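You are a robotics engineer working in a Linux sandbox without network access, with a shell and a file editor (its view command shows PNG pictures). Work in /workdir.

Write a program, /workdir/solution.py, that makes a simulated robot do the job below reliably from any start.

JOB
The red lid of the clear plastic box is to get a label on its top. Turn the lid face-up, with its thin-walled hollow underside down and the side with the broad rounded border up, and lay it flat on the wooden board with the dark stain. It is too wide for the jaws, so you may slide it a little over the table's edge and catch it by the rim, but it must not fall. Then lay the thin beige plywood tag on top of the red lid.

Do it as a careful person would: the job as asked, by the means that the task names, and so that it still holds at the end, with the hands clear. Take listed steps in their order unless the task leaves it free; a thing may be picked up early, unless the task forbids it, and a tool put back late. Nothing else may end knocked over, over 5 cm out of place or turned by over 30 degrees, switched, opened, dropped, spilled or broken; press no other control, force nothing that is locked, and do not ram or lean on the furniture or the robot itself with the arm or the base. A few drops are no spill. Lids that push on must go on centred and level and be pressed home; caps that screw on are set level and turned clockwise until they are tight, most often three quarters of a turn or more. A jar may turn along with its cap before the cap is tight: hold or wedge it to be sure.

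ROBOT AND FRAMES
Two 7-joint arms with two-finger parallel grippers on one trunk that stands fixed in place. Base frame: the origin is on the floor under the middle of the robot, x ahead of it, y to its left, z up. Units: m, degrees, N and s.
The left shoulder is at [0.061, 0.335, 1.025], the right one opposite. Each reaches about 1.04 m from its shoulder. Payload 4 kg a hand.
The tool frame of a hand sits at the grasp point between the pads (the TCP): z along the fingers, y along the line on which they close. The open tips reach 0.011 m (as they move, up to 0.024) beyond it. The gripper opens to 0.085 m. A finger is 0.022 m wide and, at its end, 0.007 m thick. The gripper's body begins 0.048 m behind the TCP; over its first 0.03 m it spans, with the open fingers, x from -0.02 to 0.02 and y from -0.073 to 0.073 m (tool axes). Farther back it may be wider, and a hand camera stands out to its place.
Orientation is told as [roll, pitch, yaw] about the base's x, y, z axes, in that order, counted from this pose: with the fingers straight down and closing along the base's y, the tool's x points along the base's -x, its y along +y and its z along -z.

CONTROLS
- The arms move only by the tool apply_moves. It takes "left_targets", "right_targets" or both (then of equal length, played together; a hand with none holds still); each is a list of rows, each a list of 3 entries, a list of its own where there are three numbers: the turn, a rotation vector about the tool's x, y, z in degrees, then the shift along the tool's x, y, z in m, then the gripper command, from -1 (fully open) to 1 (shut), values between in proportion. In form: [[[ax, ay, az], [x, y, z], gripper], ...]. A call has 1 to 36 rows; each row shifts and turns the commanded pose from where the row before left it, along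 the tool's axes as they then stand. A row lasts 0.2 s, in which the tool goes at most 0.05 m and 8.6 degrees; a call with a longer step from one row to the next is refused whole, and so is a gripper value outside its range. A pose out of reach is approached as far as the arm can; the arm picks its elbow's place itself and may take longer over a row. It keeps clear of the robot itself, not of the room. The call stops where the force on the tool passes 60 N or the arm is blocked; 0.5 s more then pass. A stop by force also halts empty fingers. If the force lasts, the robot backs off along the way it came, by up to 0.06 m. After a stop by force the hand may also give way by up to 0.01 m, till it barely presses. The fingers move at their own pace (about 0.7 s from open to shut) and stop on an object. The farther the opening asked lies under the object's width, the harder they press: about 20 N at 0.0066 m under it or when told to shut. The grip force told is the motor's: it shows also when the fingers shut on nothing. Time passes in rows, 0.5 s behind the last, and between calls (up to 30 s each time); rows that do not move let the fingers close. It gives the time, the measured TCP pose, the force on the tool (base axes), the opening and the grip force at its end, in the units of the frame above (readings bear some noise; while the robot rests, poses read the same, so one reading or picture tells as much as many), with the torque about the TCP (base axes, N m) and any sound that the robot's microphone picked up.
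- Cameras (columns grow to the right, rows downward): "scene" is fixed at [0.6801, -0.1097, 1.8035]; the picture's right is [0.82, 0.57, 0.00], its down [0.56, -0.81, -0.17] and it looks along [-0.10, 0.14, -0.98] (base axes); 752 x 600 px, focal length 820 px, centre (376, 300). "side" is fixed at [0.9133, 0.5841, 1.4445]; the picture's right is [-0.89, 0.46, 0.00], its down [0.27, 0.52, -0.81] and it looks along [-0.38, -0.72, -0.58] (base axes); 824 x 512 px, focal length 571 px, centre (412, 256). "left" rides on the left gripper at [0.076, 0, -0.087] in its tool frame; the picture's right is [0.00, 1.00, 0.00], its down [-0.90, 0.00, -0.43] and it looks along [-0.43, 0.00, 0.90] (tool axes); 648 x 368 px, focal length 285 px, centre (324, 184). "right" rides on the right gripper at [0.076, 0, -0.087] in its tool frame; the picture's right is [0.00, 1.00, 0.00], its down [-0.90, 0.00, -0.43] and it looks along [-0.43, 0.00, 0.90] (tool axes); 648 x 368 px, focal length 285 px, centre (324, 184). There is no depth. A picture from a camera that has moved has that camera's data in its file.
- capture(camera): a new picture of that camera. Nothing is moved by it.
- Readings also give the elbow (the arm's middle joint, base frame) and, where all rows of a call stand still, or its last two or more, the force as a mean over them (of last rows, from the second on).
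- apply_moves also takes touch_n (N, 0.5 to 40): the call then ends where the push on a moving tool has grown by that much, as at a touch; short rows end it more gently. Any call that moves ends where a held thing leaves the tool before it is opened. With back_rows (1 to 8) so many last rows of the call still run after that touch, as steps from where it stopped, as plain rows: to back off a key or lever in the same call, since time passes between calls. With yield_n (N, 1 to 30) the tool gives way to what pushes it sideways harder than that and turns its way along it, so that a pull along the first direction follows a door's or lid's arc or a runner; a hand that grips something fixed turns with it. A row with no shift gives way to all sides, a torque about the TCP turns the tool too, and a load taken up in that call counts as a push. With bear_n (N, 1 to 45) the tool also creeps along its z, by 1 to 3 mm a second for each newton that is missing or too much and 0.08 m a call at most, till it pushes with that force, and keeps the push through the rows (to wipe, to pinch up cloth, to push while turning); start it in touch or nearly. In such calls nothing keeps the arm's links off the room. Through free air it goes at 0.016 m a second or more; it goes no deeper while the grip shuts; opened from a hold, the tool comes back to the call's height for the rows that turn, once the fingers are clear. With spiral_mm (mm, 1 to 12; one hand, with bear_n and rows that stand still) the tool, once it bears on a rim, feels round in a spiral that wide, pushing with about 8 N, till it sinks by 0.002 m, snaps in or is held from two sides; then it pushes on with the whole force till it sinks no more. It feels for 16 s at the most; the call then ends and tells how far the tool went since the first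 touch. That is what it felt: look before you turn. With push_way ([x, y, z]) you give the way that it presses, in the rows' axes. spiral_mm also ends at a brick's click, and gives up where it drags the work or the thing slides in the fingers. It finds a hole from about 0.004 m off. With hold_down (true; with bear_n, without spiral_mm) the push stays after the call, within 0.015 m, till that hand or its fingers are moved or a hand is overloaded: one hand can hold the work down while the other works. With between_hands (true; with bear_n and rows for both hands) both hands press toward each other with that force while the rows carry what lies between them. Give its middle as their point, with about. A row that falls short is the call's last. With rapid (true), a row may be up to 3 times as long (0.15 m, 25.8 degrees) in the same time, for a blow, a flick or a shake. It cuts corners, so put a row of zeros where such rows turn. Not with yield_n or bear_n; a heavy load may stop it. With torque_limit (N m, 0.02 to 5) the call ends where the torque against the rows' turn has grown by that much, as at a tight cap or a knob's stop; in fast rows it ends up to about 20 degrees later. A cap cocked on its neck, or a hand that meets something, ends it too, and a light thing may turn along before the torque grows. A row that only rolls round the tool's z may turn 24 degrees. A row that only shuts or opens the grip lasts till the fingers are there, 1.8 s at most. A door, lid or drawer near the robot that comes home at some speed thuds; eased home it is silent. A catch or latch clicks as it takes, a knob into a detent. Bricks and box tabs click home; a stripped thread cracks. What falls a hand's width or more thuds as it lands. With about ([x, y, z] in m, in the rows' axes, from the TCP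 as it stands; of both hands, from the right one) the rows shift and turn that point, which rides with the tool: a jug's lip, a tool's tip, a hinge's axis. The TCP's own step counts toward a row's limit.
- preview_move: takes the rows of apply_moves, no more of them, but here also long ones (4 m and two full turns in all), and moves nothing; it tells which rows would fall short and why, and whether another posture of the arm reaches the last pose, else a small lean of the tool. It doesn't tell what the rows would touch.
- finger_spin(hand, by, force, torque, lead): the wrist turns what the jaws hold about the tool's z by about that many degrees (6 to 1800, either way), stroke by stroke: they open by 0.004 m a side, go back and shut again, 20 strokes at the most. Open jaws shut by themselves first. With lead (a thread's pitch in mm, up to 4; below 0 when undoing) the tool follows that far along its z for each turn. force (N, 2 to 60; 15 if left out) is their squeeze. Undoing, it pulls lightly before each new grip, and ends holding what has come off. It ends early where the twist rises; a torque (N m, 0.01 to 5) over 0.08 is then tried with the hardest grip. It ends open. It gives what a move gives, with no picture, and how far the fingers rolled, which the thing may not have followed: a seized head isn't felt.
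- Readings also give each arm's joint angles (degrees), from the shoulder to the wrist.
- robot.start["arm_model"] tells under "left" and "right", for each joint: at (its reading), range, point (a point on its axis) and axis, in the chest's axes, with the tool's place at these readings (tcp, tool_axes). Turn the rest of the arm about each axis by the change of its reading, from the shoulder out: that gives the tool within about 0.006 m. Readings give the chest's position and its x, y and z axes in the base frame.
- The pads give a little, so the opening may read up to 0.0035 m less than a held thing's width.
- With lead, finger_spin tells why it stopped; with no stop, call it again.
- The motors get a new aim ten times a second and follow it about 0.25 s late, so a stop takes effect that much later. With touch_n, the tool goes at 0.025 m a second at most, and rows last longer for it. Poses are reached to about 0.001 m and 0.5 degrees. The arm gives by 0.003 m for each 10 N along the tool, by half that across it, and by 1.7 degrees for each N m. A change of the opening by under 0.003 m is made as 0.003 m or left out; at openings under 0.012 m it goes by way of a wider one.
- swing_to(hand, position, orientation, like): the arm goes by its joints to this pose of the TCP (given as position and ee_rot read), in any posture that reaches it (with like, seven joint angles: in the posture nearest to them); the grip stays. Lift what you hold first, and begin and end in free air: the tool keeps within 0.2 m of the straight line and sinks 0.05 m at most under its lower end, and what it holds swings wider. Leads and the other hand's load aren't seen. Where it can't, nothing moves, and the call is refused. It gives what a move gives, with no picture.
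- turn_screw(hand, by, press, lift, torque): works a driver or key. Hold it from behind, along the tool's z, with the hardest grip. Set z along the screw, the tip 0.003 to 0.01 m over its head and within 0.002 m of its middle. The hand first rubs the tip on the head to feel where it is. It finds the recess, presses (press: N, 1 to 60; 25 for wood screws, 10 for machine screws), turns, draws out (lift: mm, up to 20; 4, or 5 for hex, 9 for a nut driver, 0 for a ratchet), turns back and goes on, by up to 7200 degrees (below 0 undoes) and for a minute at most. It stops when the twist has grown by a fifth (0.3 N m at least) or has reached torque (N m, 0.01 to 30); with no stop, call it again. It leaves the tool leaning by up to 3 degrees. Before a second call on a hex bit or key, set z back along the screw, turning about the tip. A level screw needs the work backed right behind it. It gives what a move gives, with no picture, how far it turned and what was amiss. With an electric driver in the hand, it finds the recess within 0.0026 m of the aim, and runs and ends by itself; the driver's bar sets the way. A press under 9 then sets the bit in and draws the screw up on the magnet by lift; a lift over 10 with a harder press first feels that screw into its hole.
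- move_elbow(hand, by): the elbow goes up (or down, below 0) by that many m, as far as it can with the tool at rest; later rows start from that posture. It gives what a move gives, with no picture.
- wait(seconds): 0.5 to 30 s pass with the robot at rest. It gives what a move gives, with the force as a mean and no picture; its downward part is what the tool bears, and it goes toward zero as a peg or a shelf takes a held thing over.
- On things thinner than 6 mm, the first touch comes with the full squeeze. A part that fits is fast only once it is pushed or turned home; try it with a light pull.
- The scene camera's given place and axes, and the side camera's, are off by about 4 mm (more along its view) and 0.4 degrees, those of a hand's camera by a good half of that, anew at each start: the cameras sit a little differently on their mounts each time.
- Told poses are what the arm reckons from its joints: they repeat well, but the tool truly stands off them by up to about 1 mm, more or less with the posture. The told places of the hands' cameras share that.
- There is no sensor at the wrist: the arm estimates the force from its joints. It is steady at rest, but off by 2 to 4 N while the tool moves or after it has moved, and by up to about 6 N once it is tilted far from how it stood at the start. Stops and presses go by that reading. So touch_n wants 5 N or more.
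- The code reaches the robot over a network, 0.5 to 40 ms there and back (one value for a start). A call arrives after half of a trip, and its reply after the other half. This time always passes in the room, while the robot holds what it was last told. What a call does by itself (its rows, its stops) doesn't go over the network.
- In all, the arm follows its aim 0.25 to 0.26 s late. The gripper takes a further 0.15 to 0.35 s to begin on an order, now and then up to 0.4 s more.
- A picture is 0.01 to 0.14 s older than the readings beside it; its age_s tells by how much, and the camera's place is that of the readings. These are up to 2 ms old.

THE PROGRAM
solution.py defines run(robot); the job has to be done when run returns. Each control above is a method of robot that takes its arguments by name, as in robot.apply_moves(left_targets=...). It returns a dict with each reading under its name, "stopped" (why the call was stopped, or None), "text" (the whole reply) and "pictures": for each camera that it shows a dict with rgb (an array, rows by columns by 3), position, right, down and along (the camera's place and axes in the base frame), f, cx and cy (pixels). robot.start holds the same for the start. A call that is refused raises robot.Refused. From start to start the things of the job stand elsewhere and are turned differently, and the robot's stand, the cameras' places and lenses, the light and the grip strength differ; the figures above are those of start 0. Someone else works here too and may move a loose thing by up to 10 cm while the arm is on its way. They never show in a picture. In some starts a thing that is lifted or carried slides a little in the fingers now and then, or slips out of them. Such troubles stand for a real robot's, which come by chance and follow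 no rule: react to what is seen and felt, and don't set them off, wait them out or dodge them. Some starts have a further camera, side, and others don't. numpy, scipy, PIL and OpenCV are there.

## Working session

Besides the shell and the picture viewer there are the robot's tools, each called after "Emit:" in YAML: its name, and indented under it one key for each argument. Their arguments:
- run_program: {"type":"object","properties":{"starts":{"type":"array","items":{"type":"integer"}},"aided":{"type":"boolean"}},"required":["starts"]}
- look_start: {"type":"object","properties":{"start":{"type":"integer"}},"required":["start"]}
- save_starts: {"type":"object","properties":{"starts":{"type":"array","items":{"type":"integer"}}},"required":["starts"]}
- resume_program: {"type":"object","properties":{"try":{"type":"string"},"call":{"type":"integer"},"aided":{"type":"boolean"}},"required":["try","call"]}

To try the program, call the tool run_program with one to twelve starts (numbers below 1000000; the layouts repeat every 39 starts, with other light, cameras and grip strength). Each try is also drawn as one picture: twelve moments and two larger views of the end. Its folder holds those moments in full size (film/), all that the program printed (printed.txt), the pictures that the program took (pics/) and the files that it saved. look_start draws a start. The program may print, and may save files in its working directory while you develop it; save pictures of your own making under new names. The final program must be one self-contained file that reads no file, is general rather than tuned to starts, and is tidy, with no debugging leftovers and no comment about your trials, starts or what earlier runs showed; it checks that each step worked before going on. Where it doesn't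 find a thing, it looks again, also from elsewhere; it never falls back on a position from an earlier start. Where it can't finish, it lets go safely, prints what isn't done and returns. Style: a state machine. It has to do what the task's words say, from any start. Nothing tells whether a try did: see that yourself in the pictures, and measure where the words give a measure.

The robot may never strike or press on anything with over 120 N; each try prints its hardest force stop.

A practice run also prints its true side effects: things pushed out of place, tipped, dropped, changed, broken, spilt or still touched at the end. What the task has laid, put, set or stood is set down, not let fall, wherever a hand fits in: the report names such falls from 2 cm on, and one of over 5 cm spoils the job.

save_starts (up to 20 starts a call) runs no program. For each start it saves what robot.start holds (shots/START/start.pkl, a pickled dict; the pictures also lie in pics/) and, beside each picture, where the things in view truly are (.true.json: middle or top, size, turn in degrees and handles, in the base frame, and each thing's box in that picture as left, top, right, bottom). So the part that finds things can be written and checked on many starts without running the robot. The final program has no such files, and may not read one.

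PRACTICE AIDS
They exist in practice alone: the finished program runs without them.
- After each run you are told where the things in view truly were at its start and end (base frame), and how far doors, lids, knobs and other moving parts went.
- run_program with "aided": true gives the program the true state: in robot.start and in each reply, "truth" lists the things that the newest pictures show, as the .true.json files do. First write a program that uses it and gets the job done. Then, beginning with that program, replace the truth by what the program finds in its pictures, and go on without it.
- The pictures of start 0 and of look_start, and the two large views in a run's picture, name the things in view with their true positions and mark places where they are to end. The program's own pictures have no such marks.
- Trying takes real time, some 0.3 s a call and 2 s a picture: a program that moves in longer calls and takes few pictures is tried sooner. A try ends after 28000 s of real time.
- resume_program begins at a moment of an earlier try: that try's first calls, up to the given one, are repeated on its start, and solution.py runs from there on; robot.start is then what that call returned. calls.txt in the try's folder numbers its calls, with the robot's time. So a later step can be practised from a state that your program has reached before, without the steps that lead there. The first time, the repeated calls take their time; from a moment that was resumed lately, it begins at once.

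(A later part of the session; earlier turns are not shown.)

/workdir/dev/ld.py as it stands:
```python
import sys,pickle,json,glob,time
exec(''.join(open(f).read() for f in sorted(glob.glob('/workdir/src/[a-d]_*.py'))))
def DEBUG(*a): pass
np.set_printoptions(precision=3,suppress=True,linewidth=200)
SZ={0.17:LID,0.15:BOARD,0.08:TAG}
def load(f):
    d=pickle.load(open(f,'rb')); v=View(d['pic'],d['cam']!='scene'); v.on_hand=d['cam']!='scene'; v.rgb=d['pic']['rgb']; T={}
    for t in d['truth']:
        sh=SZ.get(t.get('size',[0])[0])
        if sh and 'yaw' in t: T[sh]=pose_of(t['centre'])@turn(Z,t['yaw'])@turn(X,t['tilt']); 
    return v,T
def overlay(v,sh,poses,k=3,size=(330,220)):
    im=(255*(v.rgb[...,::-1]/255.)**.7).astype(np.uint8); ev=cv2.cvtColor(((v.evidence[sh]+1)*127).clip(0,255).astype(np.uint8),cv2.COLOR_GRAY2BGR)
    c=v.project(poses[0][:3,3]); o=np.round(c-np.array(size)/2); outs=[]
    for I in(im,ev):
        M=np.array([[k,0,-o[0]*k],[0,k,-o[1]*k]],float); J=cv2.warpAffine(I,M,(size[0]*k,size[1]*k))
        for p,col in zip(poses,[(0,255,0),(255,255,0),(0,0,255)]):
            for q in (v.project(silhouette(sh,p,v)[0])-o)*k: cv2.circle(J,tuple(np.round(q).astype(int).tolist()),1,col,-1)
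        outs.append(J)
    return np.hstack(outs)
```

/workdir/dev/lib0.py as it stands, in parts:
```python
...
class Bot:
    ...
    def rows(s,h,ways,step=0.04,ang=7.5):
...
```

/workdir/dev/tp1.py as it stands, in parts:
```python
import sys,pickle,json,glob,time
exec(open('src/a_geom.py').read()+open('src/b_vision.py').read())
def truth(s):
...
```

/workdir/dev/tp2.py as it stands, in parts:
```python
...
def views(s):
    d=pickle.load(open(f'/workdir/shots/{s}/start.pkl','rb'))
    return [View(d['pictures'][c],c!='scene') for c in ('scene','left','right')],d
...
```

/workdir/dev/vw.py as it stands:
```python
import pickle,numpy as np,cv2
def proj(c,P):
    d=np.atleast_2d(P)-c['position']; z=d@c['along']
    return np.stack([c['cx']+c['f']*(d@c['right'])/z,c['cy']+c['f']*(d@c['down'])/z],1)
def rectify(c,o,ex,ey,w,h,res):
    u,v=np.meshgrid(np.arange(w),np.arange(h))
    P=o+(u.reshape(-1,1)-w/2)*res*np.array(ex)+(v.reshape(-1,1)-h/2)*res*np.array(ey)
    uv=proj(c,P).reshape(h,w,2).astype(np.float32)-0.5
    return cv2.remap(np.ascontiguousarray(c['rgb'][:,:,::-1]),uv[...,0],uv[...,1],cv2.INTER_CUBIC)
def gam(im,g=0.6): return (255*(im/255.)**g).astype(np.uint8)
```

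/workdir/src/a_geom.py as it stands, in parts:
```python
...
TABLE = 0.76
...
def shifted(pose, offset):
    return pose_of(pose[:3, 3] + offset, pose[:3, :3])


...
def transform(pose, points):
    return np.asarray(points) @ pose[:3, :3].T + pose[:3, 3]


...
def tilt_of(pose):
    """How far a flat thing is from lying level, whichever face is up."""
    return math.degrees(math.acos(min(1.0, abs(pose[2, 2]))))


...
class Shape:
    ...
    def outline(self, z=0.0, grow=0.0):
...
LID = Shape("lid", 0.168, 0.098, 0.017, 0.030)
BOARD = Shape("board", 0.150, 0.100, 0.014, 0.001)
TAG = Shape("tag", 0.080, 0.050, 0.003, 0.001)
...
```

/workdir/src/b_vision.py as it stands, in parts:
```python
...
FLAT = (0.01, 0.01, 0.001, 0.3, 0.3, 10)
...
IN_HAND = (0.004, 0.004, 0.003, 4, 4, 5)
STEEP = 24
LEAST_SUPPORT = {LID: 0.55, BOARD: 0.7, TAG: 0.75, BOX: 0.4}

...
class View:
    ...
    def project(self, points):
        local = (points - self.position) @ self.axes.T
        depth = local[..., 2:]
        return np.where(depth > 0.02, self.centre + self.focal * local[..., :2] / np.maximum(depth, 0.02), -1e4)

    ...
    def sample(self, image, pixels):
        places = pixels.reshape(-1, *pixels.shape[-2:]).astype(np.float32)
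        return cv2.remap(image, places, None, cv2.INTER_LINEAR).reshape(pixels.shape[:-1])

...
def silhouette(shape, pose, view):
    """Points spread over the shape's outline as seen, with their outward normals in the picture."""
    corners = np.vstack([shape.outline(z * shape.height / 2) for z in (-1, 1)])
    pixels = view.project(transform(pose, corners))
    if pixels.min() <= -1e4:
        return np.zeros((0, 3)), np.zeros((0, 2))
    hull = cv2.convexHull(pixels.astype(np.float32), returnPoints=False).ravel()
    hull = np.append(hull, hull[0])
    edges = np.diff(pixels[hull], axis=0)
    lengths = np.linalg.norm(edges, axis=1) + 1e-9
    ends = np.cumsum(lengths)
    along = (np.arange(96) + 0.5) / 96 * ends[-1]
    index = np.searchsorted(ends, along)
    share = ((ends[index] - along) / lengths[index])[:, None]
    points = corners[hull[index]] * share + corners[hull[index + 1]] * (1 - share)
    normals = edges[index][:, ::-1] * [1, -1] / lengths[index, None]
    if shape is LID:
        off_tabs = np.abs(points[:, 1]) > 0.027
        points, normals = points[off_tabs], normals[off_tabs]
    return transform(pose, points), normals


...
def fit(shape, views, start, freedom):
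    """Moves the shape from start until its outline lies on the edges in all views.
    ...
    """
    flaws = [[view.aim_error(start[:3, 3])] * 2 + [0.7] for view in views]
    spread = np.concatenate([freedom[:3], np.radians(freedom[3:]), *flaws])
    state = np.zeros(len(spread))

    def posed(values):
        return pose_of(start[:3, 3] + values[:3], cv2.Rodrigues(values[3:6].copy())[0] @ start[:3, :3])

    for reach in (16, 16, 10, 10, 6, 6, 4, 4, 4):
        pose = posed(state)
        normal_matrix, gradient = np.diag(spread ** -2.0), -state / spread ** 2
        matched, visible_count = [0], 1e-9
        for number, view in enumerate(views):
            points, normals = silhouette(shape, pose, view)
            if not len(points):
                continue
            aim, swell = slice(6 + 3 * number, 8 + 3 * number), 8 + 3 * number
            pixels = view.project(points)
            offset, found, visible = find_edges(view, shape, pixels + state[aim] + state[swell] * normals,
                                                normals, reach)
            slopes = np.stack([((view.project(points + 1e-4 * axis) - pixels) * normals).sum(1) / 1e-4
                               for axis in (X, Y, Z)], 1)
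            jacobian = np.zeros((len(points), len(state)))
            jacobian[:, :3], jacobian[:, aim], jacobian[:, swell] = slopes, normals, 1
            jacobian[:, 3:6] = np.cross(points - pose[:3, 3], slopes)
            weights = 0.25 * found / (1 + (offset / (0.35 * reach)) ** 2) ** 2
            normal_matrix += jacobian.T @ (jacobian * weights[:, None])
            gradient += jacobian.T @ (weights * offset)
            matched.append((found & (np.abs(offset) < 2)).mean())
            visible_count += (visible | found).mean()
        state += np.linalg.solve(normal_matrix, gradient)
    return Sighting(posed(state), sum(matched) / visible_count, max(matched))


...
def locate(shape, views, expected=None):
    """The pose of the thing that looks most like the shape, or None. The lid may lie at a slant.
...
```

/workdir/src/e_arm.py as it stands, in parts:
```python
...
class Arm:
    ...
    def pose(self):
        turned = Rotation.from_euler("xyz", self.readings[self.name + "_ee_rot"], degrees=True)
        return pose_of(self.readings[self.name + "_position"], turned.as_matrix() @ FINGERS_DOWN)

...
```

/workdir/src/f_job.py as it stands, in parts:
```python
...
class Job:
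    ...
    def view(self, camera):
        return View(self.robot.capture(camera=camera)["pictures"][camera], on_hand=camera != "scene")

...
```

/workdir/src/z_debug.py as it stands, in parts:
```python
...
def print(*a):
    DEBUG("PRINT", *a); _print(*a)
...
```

View /workdir/runs/015_start1/film.png

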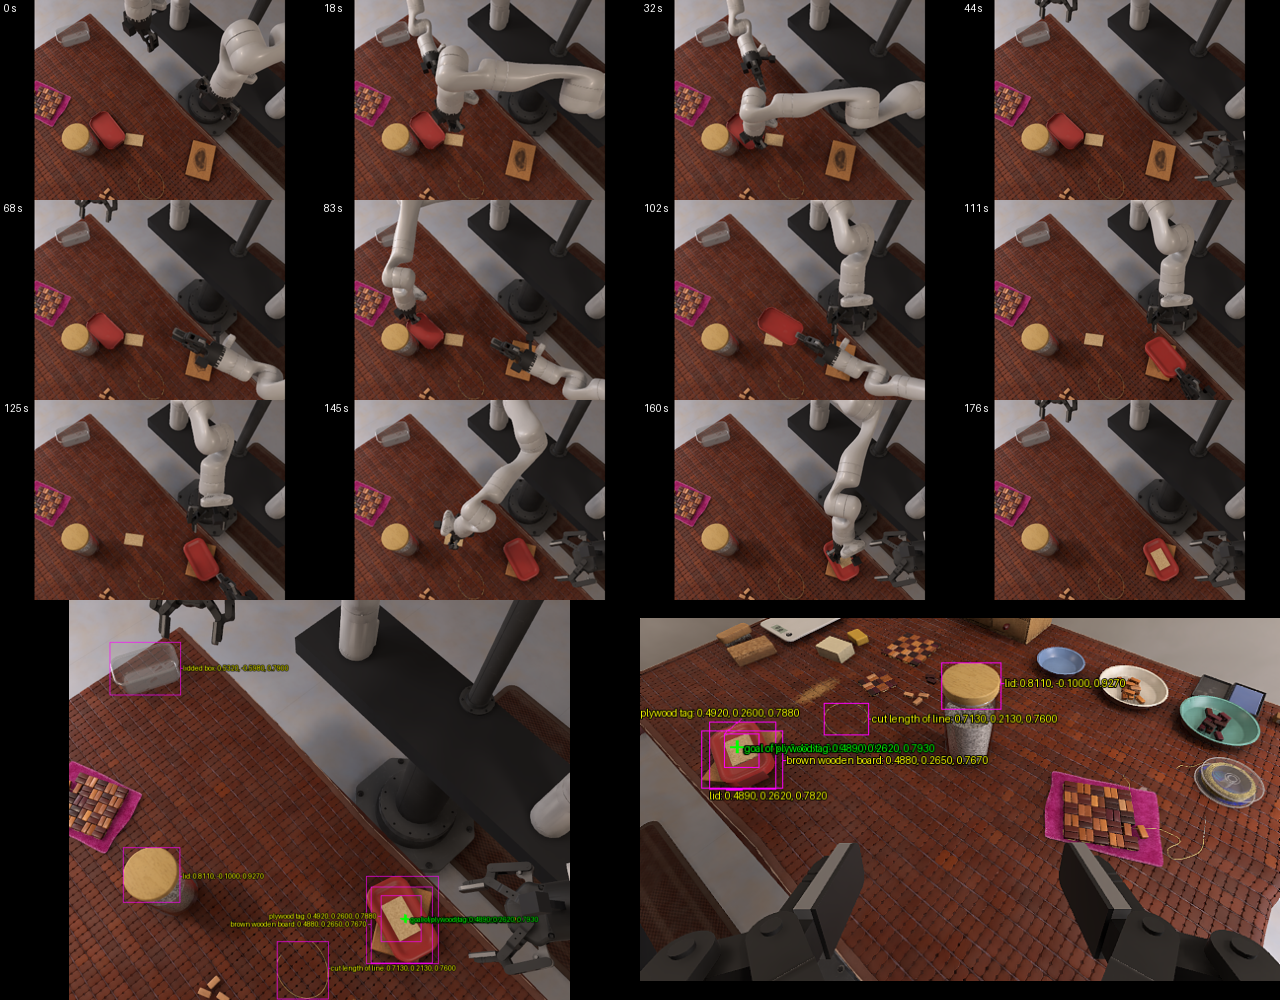

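```bash
cd /workdir; cat > dev/ov.py <<'EOF'
# usage: ov.py run shape k cap... : overlays truth (green) and fit from it (cyan)
exec(open('/workdir/dev/ld.py').read())
run=sys.argv[1]; sh={'lid':LID,'board':BOARD,'tag':TAG}[sys.argv[2]]; k=float(sys.argv[3]); rows=[]; last=None
for c in sys.argv[4:]:
    v,T=load(f'/workdir/runs/{run}/cap%03d.pkl'%int(c))
    p=T.get(sh,last)
    if p is None: p=locate(sh,[v])
    last=p
    g=fit(sh,[v],p,FLAT); print(c,g.support,g.seen,1000*(g.pose[:3,3]-p[:3,3]))
    rows.append(overlay(v,sh,[p,g.pose],k=int(k),size=(int(660/k),int(400/k))))
cv2.imwrite('/workdir/v/a.jpg',np.vstack(rows))
EOF
python dev/ov.py 015_start1 lid 2 3 4; cut -c1-200 runs/015_start6/log.txt | grep -v -e "free" -e "jar" -e "box" -e "view" | sed -n '1,175p'
```

```text
3 0.5774647881305297 0.5540540540540541 [ 6.272 -0.5   -0.511]
4 0.6842105254275161 0.527027027027027 [ 2.062 -1.584 -0.015]
  0.0 STATE SURVEY
  0.0 locate board False ((0.96,1),(0.58,0.54),(0.49,0.41))
  0.0 spot board [0.6465 -0.1156 0.7670 yaw 155.3 tilt 0.0]
  0.0 locate lid False ((0.88,0.96),(0.31,0.41),(0.32,0.32))
  0.0 spot lid [0.8075 -0.0995 0.7685 yaw 88.2 tilt 0.0]
  0.0 STATE PINCH_LID
  0.0 costs left 0.4123 0.8396
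  0.0 costs right 0.8969 0.9484
 12.6 swing left [1.0, 0.0, 2.0, -1.0, 0.0, -1.0, 0.0]
 13.9 route right 0.84  [0.8073 -0.1822 0.7926 yaw 178.2 tilt 160.0]
 18.4 locate lid True ((0.66,0.63),(0.64,0.63),(0.37,0.36),(0.25,0.23),(0.4,0.63),(0.47,0.53),(0.62,0.63),(0.65,0.63))
 18.4 spot lid [0.8037 -0.0997 0.7685 yaw 88.6 tilt 0.0]
 24.7 stop right stopped in row 23 (right hand): the force on the tool changed by as much as was asked; the commanded pose now lies on the row's line, as far along as the tool got
 24.7 touch short 0.0001
 26.7 take lid 0.0032 31.4
 30.9 STATE HAND_OVER
 30.9 hold [0.6000 0.0210 0.9098 yaw 109.8 tilt 178.2] 0.7606 0.6351 (0.0007637,1.597)
 34.8 take lid 0.0168 36.1
 38.2 STATE TURN_LID
 51.0 STATE SET_LID_DOWN
 51.0 hold [0.6004 0.0181 0.9077 yaw 110.0 tilt 1.5] 0.8857 0.974 (0.002433,1.475)
 51.0 locate board True ((0.99,0.98),(0.99,0.98),(0.41,0.42),(0.46,0.39))
 51.0 spot board [0.6418 -0.1163 0.7670 yaw 155.3 tilt 0.0]
 51.0 route left 0.03 direct [0.5835 -0.0488 0.8371 yaw 40.8 tilt 106.6]
 53.4 hold [0.6413 -0.1182 0.8583 yaw 130.0 tilt 16.9] 0.9662 1 (0.001251,1.768)
 53.4 locate board True ((1,0.5),(1,0.5),(0.37,0.2),(0.4,0.4))
 53.4 spot board [0.6418 -0.1168 0.7670 yaw 154.7 tilt 0.0]
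 65.9 STATE SURVEY
 74.9 locate board False ((0.6,0.56),(0.59,0.62),(0.24,0.39))
 74.9 locate lid False ((0.97,1),(0.62,0.61),(0.84,1))
 74.9 spot lid [0.6423 -0.1189 0.7685 yaw 130.5 tilt 0.0]
 74.9 locate board True ((1,0.29),(1,0.29),(0.27,0.2),(0.24,0.21))
 74.9 spot board [0.6401 -0.1155 0.7670 yaw 155.0 tilt 0.0]
 74.9 locate lid True ((0.96,1),(0.96,1),(0.6,0.6),(0.93,1))
 74.9 spot lid [0.6393 -0.1183 0.7825 yaw 130.7 tilt 0.0]
 74.9 lid offset [-0.0008, -0.0028]
 74.9 locate tag True ((0,0),(0,0),(0,0),(0,0))
 74.9 locate tag False ((1,1),(0.09,0.07),(0.05,0.06))
 74.9 spot tag [0.9376 0.0181 0.7615 yaw 67.6 tilt 0.0]
 74.9 STATE PICK_TAG
 74.9 costs (None,None)
 74.9 STATE DRAG_TAG
 74.9 costs (1,2.98)
 74.9 drag [-0.1739, 0.0466, 0.0]
 74.9 route left 1  [0.9271 0.0218 0.7868 yaw -19.6 tilt 130.0]
 82.8 locate tag True ((0.94,0.92),(0.95,0.92),(0.04,0.03),(0.04,0.03))
 82.8 spot tag [0.9372 0.0196 0.7615 yaw 67.6 tilt 0.0]
 87.2 stop left stopped in row 6 (left hand): the force on the tool changed by as much as was asked; the commanded pose now lies on the row's line, as far along as the tool got
 87.2 touch short 0.0004
 93.7 STATE SURVEY
 97.4 locate board False ((0.6,0.54),(0.58,0.59),(0.23,0.38))
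 97.4 locate lid False ((0.97,1),(0.58,0.6),(0.84,1))
 97.4 spot lid [0.6424 -0.1190 0.7685 yaw 130.6 tilt 0.0]
 97.4 locate board True ((1,0.29),(1,0.29),(0.28,0.2),(0.19,0.15))
 97.4 spot board [0.6402 -0.1154 0.7670 yaw 154.9 tilt 0.0]
 97.4 locate lid True ((0.98,1),(0.98,1),(0.6,0.6),(0.89,1))
 97.4 spot lid [0.6391 -0.1177 0.7825 yaw 130.7 tilt 0.0]
 97.4 lid offset [-0.0012, -0.0023]
 97.4 locate tag True ((0,0),(0,0),(0,0),(0,0))
 97.4 locate tag False ((1,1),(0.03,0.03),(0.02,0.02))
 97.4 spot tag [0.8898 0.0305 0.7615 yaw 68.1 tilt 0.0]
 97.4 STATE PICK_TAG
 97.4 costs (None,None)
 97.4 STATE DRAG_TAG
 97.4 costs (0.71,1.4)
 97.4 drag [-0.1739, 0.0466, 0.0]
 97.4 route left 0.71  [0.8825 0.0331 0.7881 yaw -19.8 tilt 138.0]
105.4 locate tag True ((0.96,0.93),(0.96,0.93),(0.79,0.93),(0.78,0.93))
105.4 spot tag [0.8889 0.0316 0.7615 yaw 68.0 tilt 0.0]
110.5 PRINT DRAG_TAG: nothing was felt where expected
110.5 STATE RECOVER
111.8 STATE SURVEY
115.9 locate board False ((0.6,0.54),(0.59,0.64),(0.25,0.39))
115.9 locate lid False ((0.96,1),(0.62,0.61),(0.83,1))
115.9 spot lid [0.6424 -0.1187 0.7685 yaw 130.5 tilt 0.0]
115.9 locate board True ((1,0.29),(1,0.29),(0.27,0.2),(0.23,0.2))
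115.9 spot board [0.6403 -0.1154 0.7670 yaw 154.9 tilt 0.0]
115.9 locate lid True ((0.96,1),(0.96,1),(0.59,0.6),(0.93,1))
115.9 spot lid [0.6393 -0.1178 0.7825 yaw 130.7 tilt 0.0]
115.9 lid offset [-0.001, -0.0024]
115.9 locate tag True ((0,0),(0,0),(0,0),(0,0))
115.9 locate tag False ((1,1),(0.04,0.03),(0.02,0.02))
115.9 spot tag [0.8905 0.0303 0.7615 yaw 68.1 tilt 0.0]
115.9 STATE PICK_TAG
115.9 costs (None,None)
115.9 STATE DRAG_TAG
115.9 costs (0.81,1.45)
115.9 drag [-0.1739, 0.0466, 0.0]
115.9 route left 0.81  [0.8827 0.0302 0.7881 yaw 0.2 tilt 138.0]
123.8 locate tag True ((0.96,0.91),(0.97,0.92),(0.43,0.39),(0.78,0.91))
123.8 spot tag [0.8893 0.0309 0.7615 yaw 68.0 tilt 0.0]
129.0 PRINT DRAG_TAG: nothing was felt where expected
129.0 STATE RECOVER
130.3 STATE SURVEY
134.4 locate board False ((0.61,0.55),(0.59,0.61),(0.25,0.41))
134.4 locate lid False ((0.95,1),(0.61,0.61),(0.84,1))
134.4 spot lid [0.6423 -0.1187 0.7685 yaw 130.5 tilt 0.0]
134.4 locate board True ((1,0.29),(1,0.29),(0.28,0.2),(0.23,0.19))
134.4 spot board [0.6402 -0.1153 0.7670 yaw 154.9 tilt 0.0]
134.4 locate lid True ((0.96,1),(0.96,1),(0.61,0.62),(0.9,1))
134.4 spot lid [0.6393 -0.1179 0.7825 yaw 130.6 tilt 0.0]
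134.4 lid offset [-0.0009, -0.0026]
134.4 locate tag True ((0,0),(0,0),(0,0),(0,0))
134.4 locate tag False ((1,1),(0.14,0.1),(0.1,0.1))
134.4 spot tag [0.8910 0.0299 0.7615 yaw 68.0 tilt 0.0]
134.4 STATE PICK_TAG
134.4 costs (None,None)
134.4 STATE DRAG_TAG
134.4 costs (0.81,1.51)
134.4 drag [-0.1739, 0.0466, 0.0]
134.4 route left 0.81  [0.8850 0.0349 0.7881 yaw 140.1 tilt 138.0]
144.2 locate tag True ((0.98,0.99),(0.98,0.99),(0.98,0.99),(0.96,0.96))
144.2 spot tag [0.8947 0.0301 0.7615 yaw 68.0 tilt 0.0]
149.2 PRINT DRAG_TAG: nothing was felt where expected
149.2 STATE RECOVER
150.5 STATE SURVEY
156.3 locate board False ((0.61,0.56),(0.58,0.6),(0.24,0.39))
156.3 locate lid False ((0.97,1),(0.6,0.61),(0.84,1))
156.3 spot lid [0.6421 -0.1186 0.7685 yaw 130.6 tilt 0.0]
156.3 locate board True ((1,0.29),(1,0.29),(0.28,0.21),(0.24,0.21))
156.3 spot board [0.6403 -0.1154 0.7670 yaw 155.0 tilt 0.0]
156.3 locate lid True ((0.95,1),(0.97,1),(0.61,0.61),(0.9,1))
156.3 spot lid [0.6390 -0.1178 0.7825 yaw 130.7 tilt 0.0]
156.3 lid offset [-0.0012, -0.0024]
156.3 locate tag True ((0,0),(0,0),(0,0),(0,0))
156.3 locate tag False ((1,1),(0.07,0.06),(0.06,0.07))
156.3 spot tag [0.8910 0.0299 0.7615 yaw 68.0 tilt 0.0]
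156.3 STATE PICK_TAG
156.3 costs (None,None)
156.3 STATE DRAG_TAG
156.3 costs (0.81,1.51)
156.3 drag [-0.1739, 0.0466, 0.0]
156.3 route left 0.81  [0.8850 0.0349 0.7881 yaw -39.9 tilt 138.0]
165.1 locate tag True ((0.97,0.92),(0.97,0.92),(0.75,0.92),(0.97,0.92))
165.1 spot tag [0.8902 0.0317 0.7615 yaw 68.1 tilt 0.0]
169.7 stop left stopped in row 6 (left hand): the force on the tool changed by as much as was asked; the commanded pose now lies on the row's line, as far along as the tool got
169.7 touch short 0.0004
176.1 STATE SURVEY
180.4 correct (0.003522,0.3511)
181.3 locate board False ((0.61,0.55),(0.59,0.64),(0.24,0.38))
181.3 locate lid False ((0.95,1),(0.63,0.64),(0.86,1))
181.3 spot lid [0.6423 -0.1189 0.7685 yaw 130.6 tilt 0.0]
181.3 locate board True ((1,0.29),(1,0.29),(0.3,0.28),(0.26,0.27))
181.3 spot board [0.6403 -0.1155 0.7670 yaw 155.0 tilt 0.0]
181.3 locate lid True ((0.96,1),(0.96,1),(0.63,0.63),(0.9,1))
181.3 spot lid [0.6391 -0.1178 0.7825 yaw 130.7 tilt 0.0]
181.3 lid offset [-0.0012, -0.0023]
181.3 locate tag True ((0,0),(1,1),(1,1),(1,1))
181.3 spot tag [0.8167 0.0496 0.7615 yaw 66.8 tilt 0.0]
181.3 locate tag False ((1,1),(0.07,0.07),(0.04,0.05))
181.3 spot tag [0.8179 0.0499 0.7615 yaw 66.8 tilt 0.0]
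181.3 STATE PICK_TAG
181.3 costs (None,1.98)
181.3 route right 1.98  [0.8169 0.0474 0.7802 yaw 66.8 tilt 140.0]
190.6 locate tag True ((0.97,1),(0.97,1),(0.73,0.85),(0.97,1))
190.6 spot tag [0.8198 0.0495 0.7615 yaw 66.6 tilt 0.0]
195.8 PRINT PICK_TAG: nothing was felt where expected
195.8 STATE RECOVER
197.1 STATE SURVEY
202.5 locate board False ((0.62,0.55),(0.6,0.62),(0.23,0.34))
202.5 locate lid False ((0.99,1),(0.66,0.65),(0.84,1))
202.5 spot lid [0.6422 -0.1188 0.7685 yaw 130.6 tilt 0.0]
202.5 locate board True ((1,0.29),(1,0.29),(0.29,0.27),(0.26,0.27))
202.5 spot board [0.6403 -0.1155 0.7670 yaw 154.9 tilt 0.0]
202.5 locate lid True ((0.96,1),(0.98,1),(0.63,0.64),(0.92,1))
202.5 spot lid [0.6390 -0.1178 0.7825 yaw 130.7 tilt 0.0]
202.5 lid offset [-0.0012, -0.0023]
202.5 locate tag True ((0,0),(1,1),(1,1),(1,1))
202.5 spot tag [0.8168 0.0494 0.7615 yaw 66.8 tilt 0.0]
202.5 locate tag False ((1,1),(0.09,0.07),(0.05,0.06))
202.5 spot tag [0.8180 0.0497 0.7615 yaw 66.8 tilt 0.0]
202.5 STATE PICK_TAG
202.5 costs (None,2.33)
202.5 route right 2.33  [0.8169 0.0473 0.7802 yaw -113.2 tilt 140.0]
217.0 swing right [-0.0, -1.0, -0.0, 1.0, 0.0, -0.0, 0.0]
```

View /workdir/v/a.jpg

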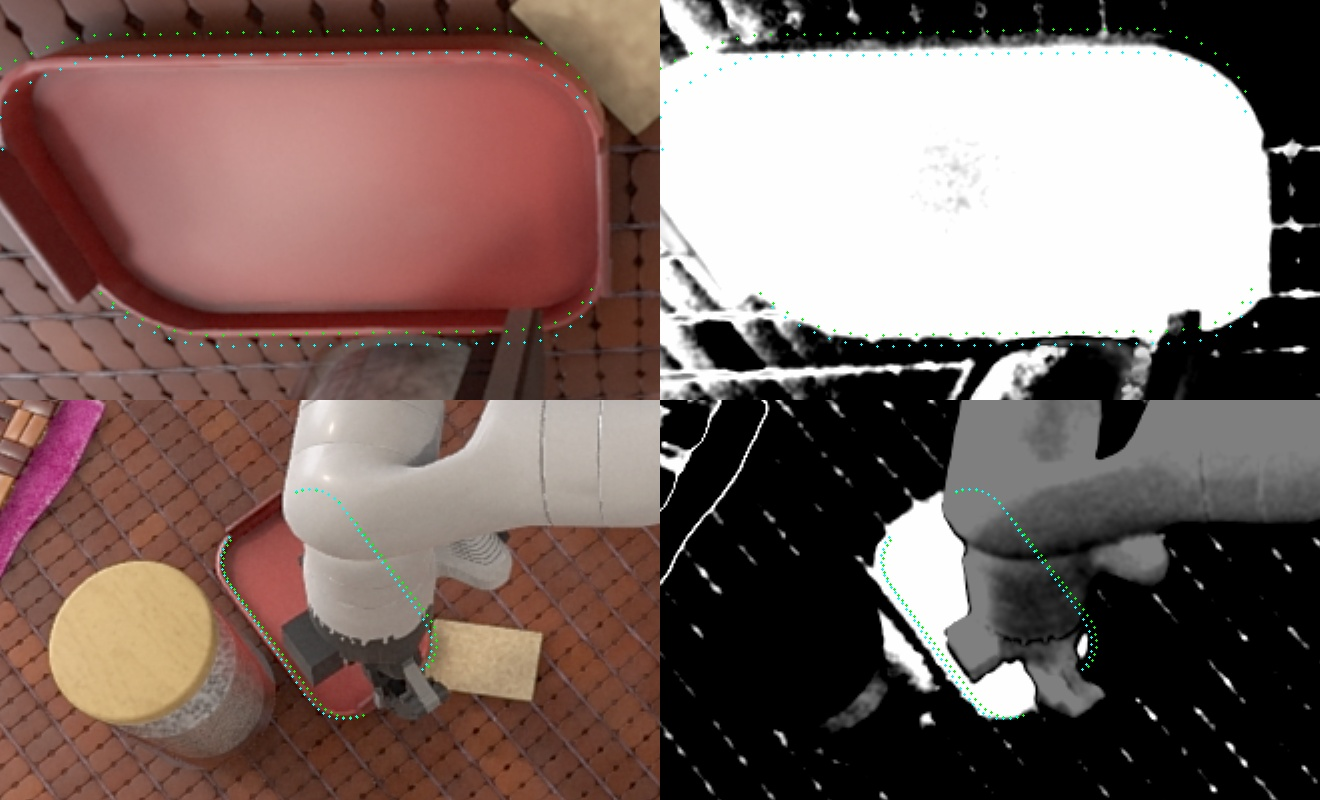

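```bash
cd /workdir; python - <<'EOF'
def sub(f, a, b, n=1):
    s=open(f).read(); assert s.count(a)>=1, (f,a); open(f,'w').write(s.replace(a,b,n))
v='src/b_vision.py'
sub(v,'''    corners = np.vstack([shape.outline(z * shape.height / 2) for z in (-1, 1)])
    pixels = view.project(transform(pose, corners))
    if pixels.min() <= -1e4:''','''    levels = LID_LEVELS if shape is LID else (shape.height / 2, -shape.height / 2)
    corners = np.vstack([shape.outline(z * np.sign(pose[2, 2])) for z in levels])
    pixels = view.project(transform(pose, corners))
    if pixels.min() <= -1e4:''')
sub(v,"STEEP = 24\n","LID_LEVELS = (0.007, -0.002)     # the band of its wall that shows as the lid's outline\nSTEEP = 24\n")
EOF
cat > dev/t11.py <<'EOF'
exec(open('/workdir/dev/ld.py').read())
D=[]
for f in sorted(glob.glob('/workdir/runs/01[3-9]_*/cap*.pkl')):
    if '014' in f and int(f[-7:-4])>16: continue
    v,T=load(f)
    if LID not in T or not v.on_hand: continue
    p=T[LID]; d=np.linalg.norm(v.position-p[:3,3])
    if p[2,3]>0.79 or d>0.33 or 2<tilt_of(p): continue
    if '015_start6' in f and int(f[-7:-4])>14 and int(f[-7:-4])<60: continue
    D.append((f[14:],v,p,d))
print(len(D))
for lv in [(0.0085,-0.0085),(0.0085,-0.0055),(0.007,-0.002),(0.0085,0),(0.007,0.002),(0.0085,0.004),(0.005,0.0)]:
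    LID_LEVELS=lv; R=[]
    for f,v,p,d in D:
        g=fit(LID,[v],shifted(p,[0.003,-0.003,0]),FLAT)
        if g.seen>0.3: R.append((p[2,2]<0,1000*np.linalg.norm(g.pose[:2,3]-p[:2,3]),g.support))
    R=np.array(R)
    for h in (1,0): r=R[R[:,0]==h]; print(lv,'hollow' if h else 'up',np.round(r[:,1],1),'support %.2f min %.2f'%(r[:,2].mean(),r[:,2].min()))
EOF
python dev/t11.py; cat dev/top.py
```

```text
26
(0.0085, -0.0085) hollow [2.4 1.6 2.4 1.3 2.3 2.4 2.  2.7 2.5 1.3 2.8 1.4 2.6 2.4 2.5 1.9 2.5 2.1 2.9 6.4 1.8] support 0.87 min 0.50
(0.0085, -0.0085) up [0.7 0.2 2.6 2.1] support 0.83 min 0.63
(0.0085, -0.0055) hollow [2.4 1.6 2.4 1.3 2.3 2.6 2.  2.9 2.5 1.3 2.8 1.4 2.6 2.5 2.5 1.9 2.5 2.1 3.1 5.2 1.5] support 0.88 min 0.61
(0.0085, -0.0055) up [0.7 0.2 5.5 2.6 2.1] support 0.86 min 0.63
(0.007, -0.002) hollow [2.  1.9 2.2 1.5 2.1 2.5 1.8 2.9 2.3 1.3 2.6 1.7 2.5 2.8 2.4 1.8 2.3 1.8 3.2 3.6 3.4] support 0.88 min 0.58
(0.007, -0.002) up [0.1 0.2 6.5 2.6 2.2] support 0.83 min 0.60
(0.0085, 0) hollow [2.4 1.6 2.4 1.3 2.3 3.  2.  3.2 2.5 1.3 2.8 1.4 2.6 2.6 2.5 1.9 2.5 2.1 3.2 3.2 3.1] support 0.88 min 0.59
(0.0085, 0) up [0.7 0.2 6.2 2.6 2.1] support 0.84 min 0.63
(0.007, 0.002) hollow [2.  1.9 2.2 1.5 2.1 2.8 1.8 3.2 2.3 1.3 2.6 1.7 2.5 2.9 2.4 1.8 2.3 1.8 3.3 2.1 3.9] support 0.88 min 0.58
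(0.007, 0.002) up [0.1 0.2 5.7 2.6 2.2] support 0.80 min 0.60
(0.0085, 0.004) hollow [2.4 1.6 2.4 1.3 2.3 3.3 2.  3.4 2.5 1.3 2.8 1.4 2.6 2.8 2.5 1.9 2.5 2.1 3.3 2.1 4.4] support 0.89 min 0.63
(0.0085, 0.004) up [0.7 0.2 6.4 2.6 2.1] support 0.83 min 0.63
(0.005, 0.0) hollow [1.8 2.6 1.8 2.3 1.8 2.9 1.5 3.7 2.1 1.8 2.4 2.3 2.3 3.1 2.1 2.2 2.  1.7 3.7 2.1 4. ] support 0.86 min 0.62
(0.005, 0.0) up [0.8 0.6 5.2 2.7 2.5] support 0.78 min 0.61
import sys;sys.path.insert(0,'/workdir/dev')
from vw import *
ims=[]
for s in map(int,sys.argv[2:]):
    d=pickle.load(open(f'shots/{s}/start.pkl','rb'));c=d['pictures']['scene']
    im=rectify(c,np.array([0.70,-0.02,0.765]),[0,-1,0],[-1,0,0],400,300,0.0023)
    cv2.putText(im,str(s),(5,20),0,0.7,(0,255,255),2); ims.append(im)
while len(ims)%5: ims.append(ims[0]*0)
cv2.imwrite(sys.argv[1],np.vstack([np.hstack(ims[i:i+5]) for i in range(0,len(ims),5)]))
```

```bash
cd /workdir; python - <<'EOF'
def sub(f, a, b, n=1):
    s=open(f).read(); assert s.count(a)>=1, (f,a); open(f,'w').write(s.replace(a,b,n))
v='src/b_vision.py'
sub(v,'''    for reach in (16, 16, 10, 10, 6, 6, 4, 4, 4):
''','''    for millimetres in (16, 16, 10, 10, 6, 6, 4, 4, 4):
''')
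sub(v,'''            aim, swell = slice(''','''            scale = max(1.0, 0.001 * view.focal / np.linalg.norm(pose[:3, 3] - view.position))
            reach = round(scale * millimetres)
            aim, swell = slice(''')
sub(v,"(np.abs(offset) < 2)","(np.abs(offset) < 2 * scale)")
EOF
sed -i 's/^for lv in .*/for lv in [(0.0085,-0.0055),(0.007,-0.002),(0.0075,-0.004),(0.007,0.002)]:/' dev/t11.py; python dev/t11.py; python dev/top.py v/b.jpg 6 11 19 26 31 33 36 38 21 14
```

```text
26
(0.0085, -0.0055) hollow [2.4 1.7 2.4 1.3 2.3 2.8 2.  3.  2.5 1.3 2.8 1.4 2.6 2.7 2.5 1.9 2.5 2.1 3.3 5.6 1.3] support 0.91 min 0.62
(0.0085, -0.0055) up [0.7 0.2 5.7 2.5 2.1] support 0.89 min 0.70
(0.007, -0.002) hollow [2.  2.  2.2 1.5 2.1 2.7 1.8 3.1 2.3 1.3 2.6 1.6 2.5 2.9 2.4 1.8 2.3 1.8 3.5 3.6 3.3] support 0.91 min 0.62
(0.007, -0.002) up [0.1 0.2 7.  2.4 2.2] support 0.85 min 0.60
(0.0075, -0.004) hollow [2.2 1.8 2.3 1.4 2.1 2.7 1.9 3.  2.4 1.3 2.7 1.5 2.5 2.8 2.5 1.9 2.4 1.9 3.4 4.5 2. ] support 0.92 min 0.63
(0.0075, -0.004) up [0.4 0.  6.4 2.5 2.2] support 0.86 min 0.67
(0.007, 0.002) hollow [2.  2.  2.2 1.5 2.1 3.  1.8 3.3 2.3 1.3 2.6 1.6 2.5 3.1 2.4 1.8 2.3 1.8 3.5 2.1 4.8] support 0.92 min 0.73
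(0.007, 0.002) up [0.1 0.2 6.  2.4 2.2] support 0.82 min 0.60
```

View /workdir/v/b.jpg

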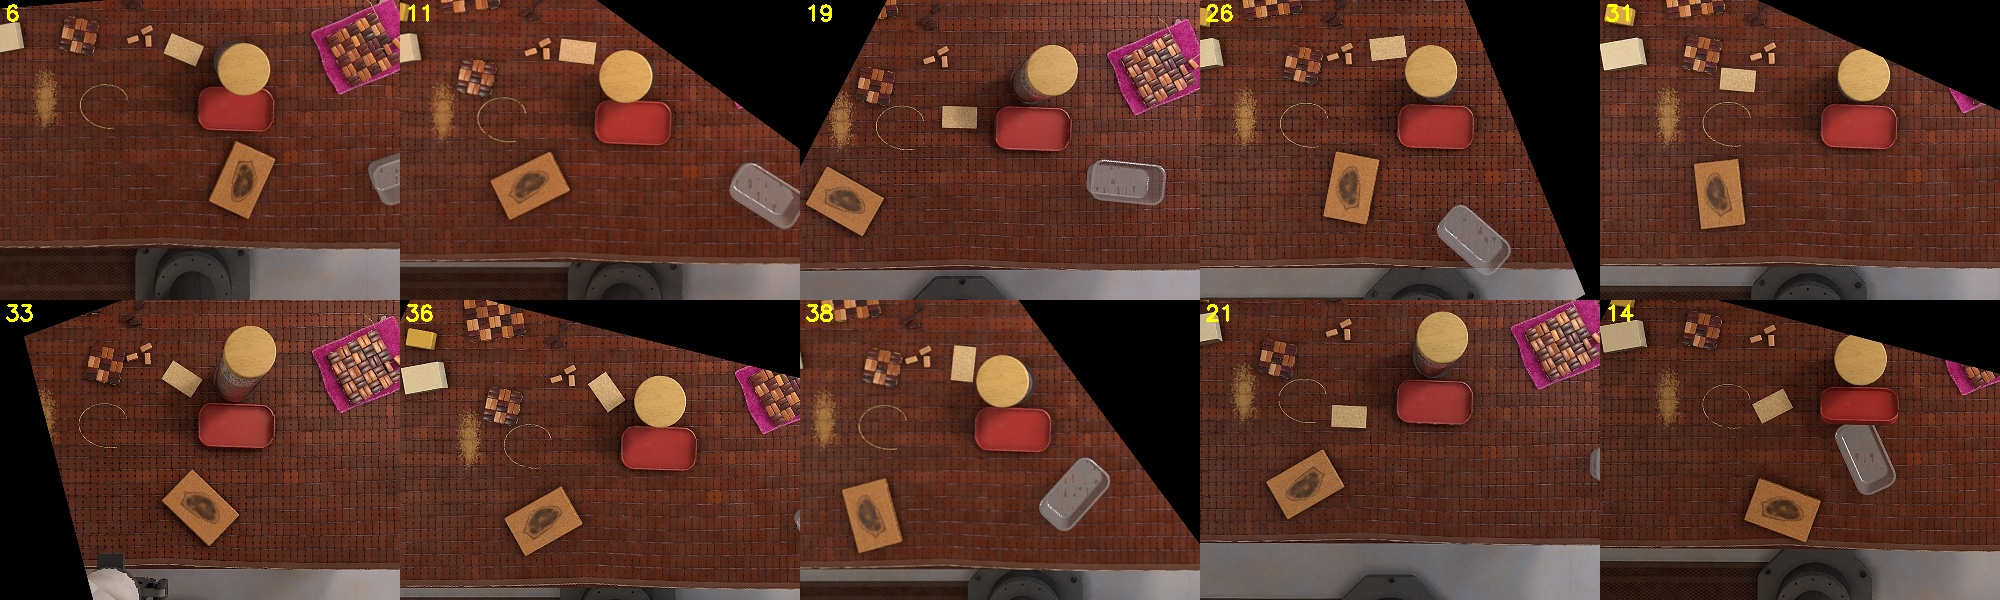

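```bash
cd /workdir; cat > dev/t12.py <<'EOF'
exec(open('/workdir/dev/tp2.py').read().split("if __name__")[0])
ims=[]
xs=np.arange(1.05,0.55,-0.002); ys=np.arange(0.4,-0.2,-0.002)
G=np.stack([*np.meshgrid(xs,ys,indexing='ij'),np.full((len(xs),len(ys)),TABLE)],-1)
for s in (6,11,26,31,33,36):
    V,d=views(s); v=V[0]; px=v.project(G); rgb=d['pictures']['scene']['rgb']
    im=np.stack([v.sample(np.ascontiguousarray(rgb[...,k]),px) for k in (2,1,0)],-1)
    a=v.sample((v.evidence[TAG]>0).astype(np.float32),px)
    g=cv2.GaussianBlur(rgb[...,1].astype(np.float32),(0,0),0.7); b=v.sample(g,px); b=b/np.median(b[b>0])
    ims.append(np.vstack([im,np.dstack([(a*255).astype(np.uint8)]*3),np.dstack([((b>1.6)*255).astype(np.uint8)]*3)]))
cv2.imwrite('/workdir/v/a.jpg',np.hstack(ims))
EOF
python dev/t12.py
```

```text
(no output)
```

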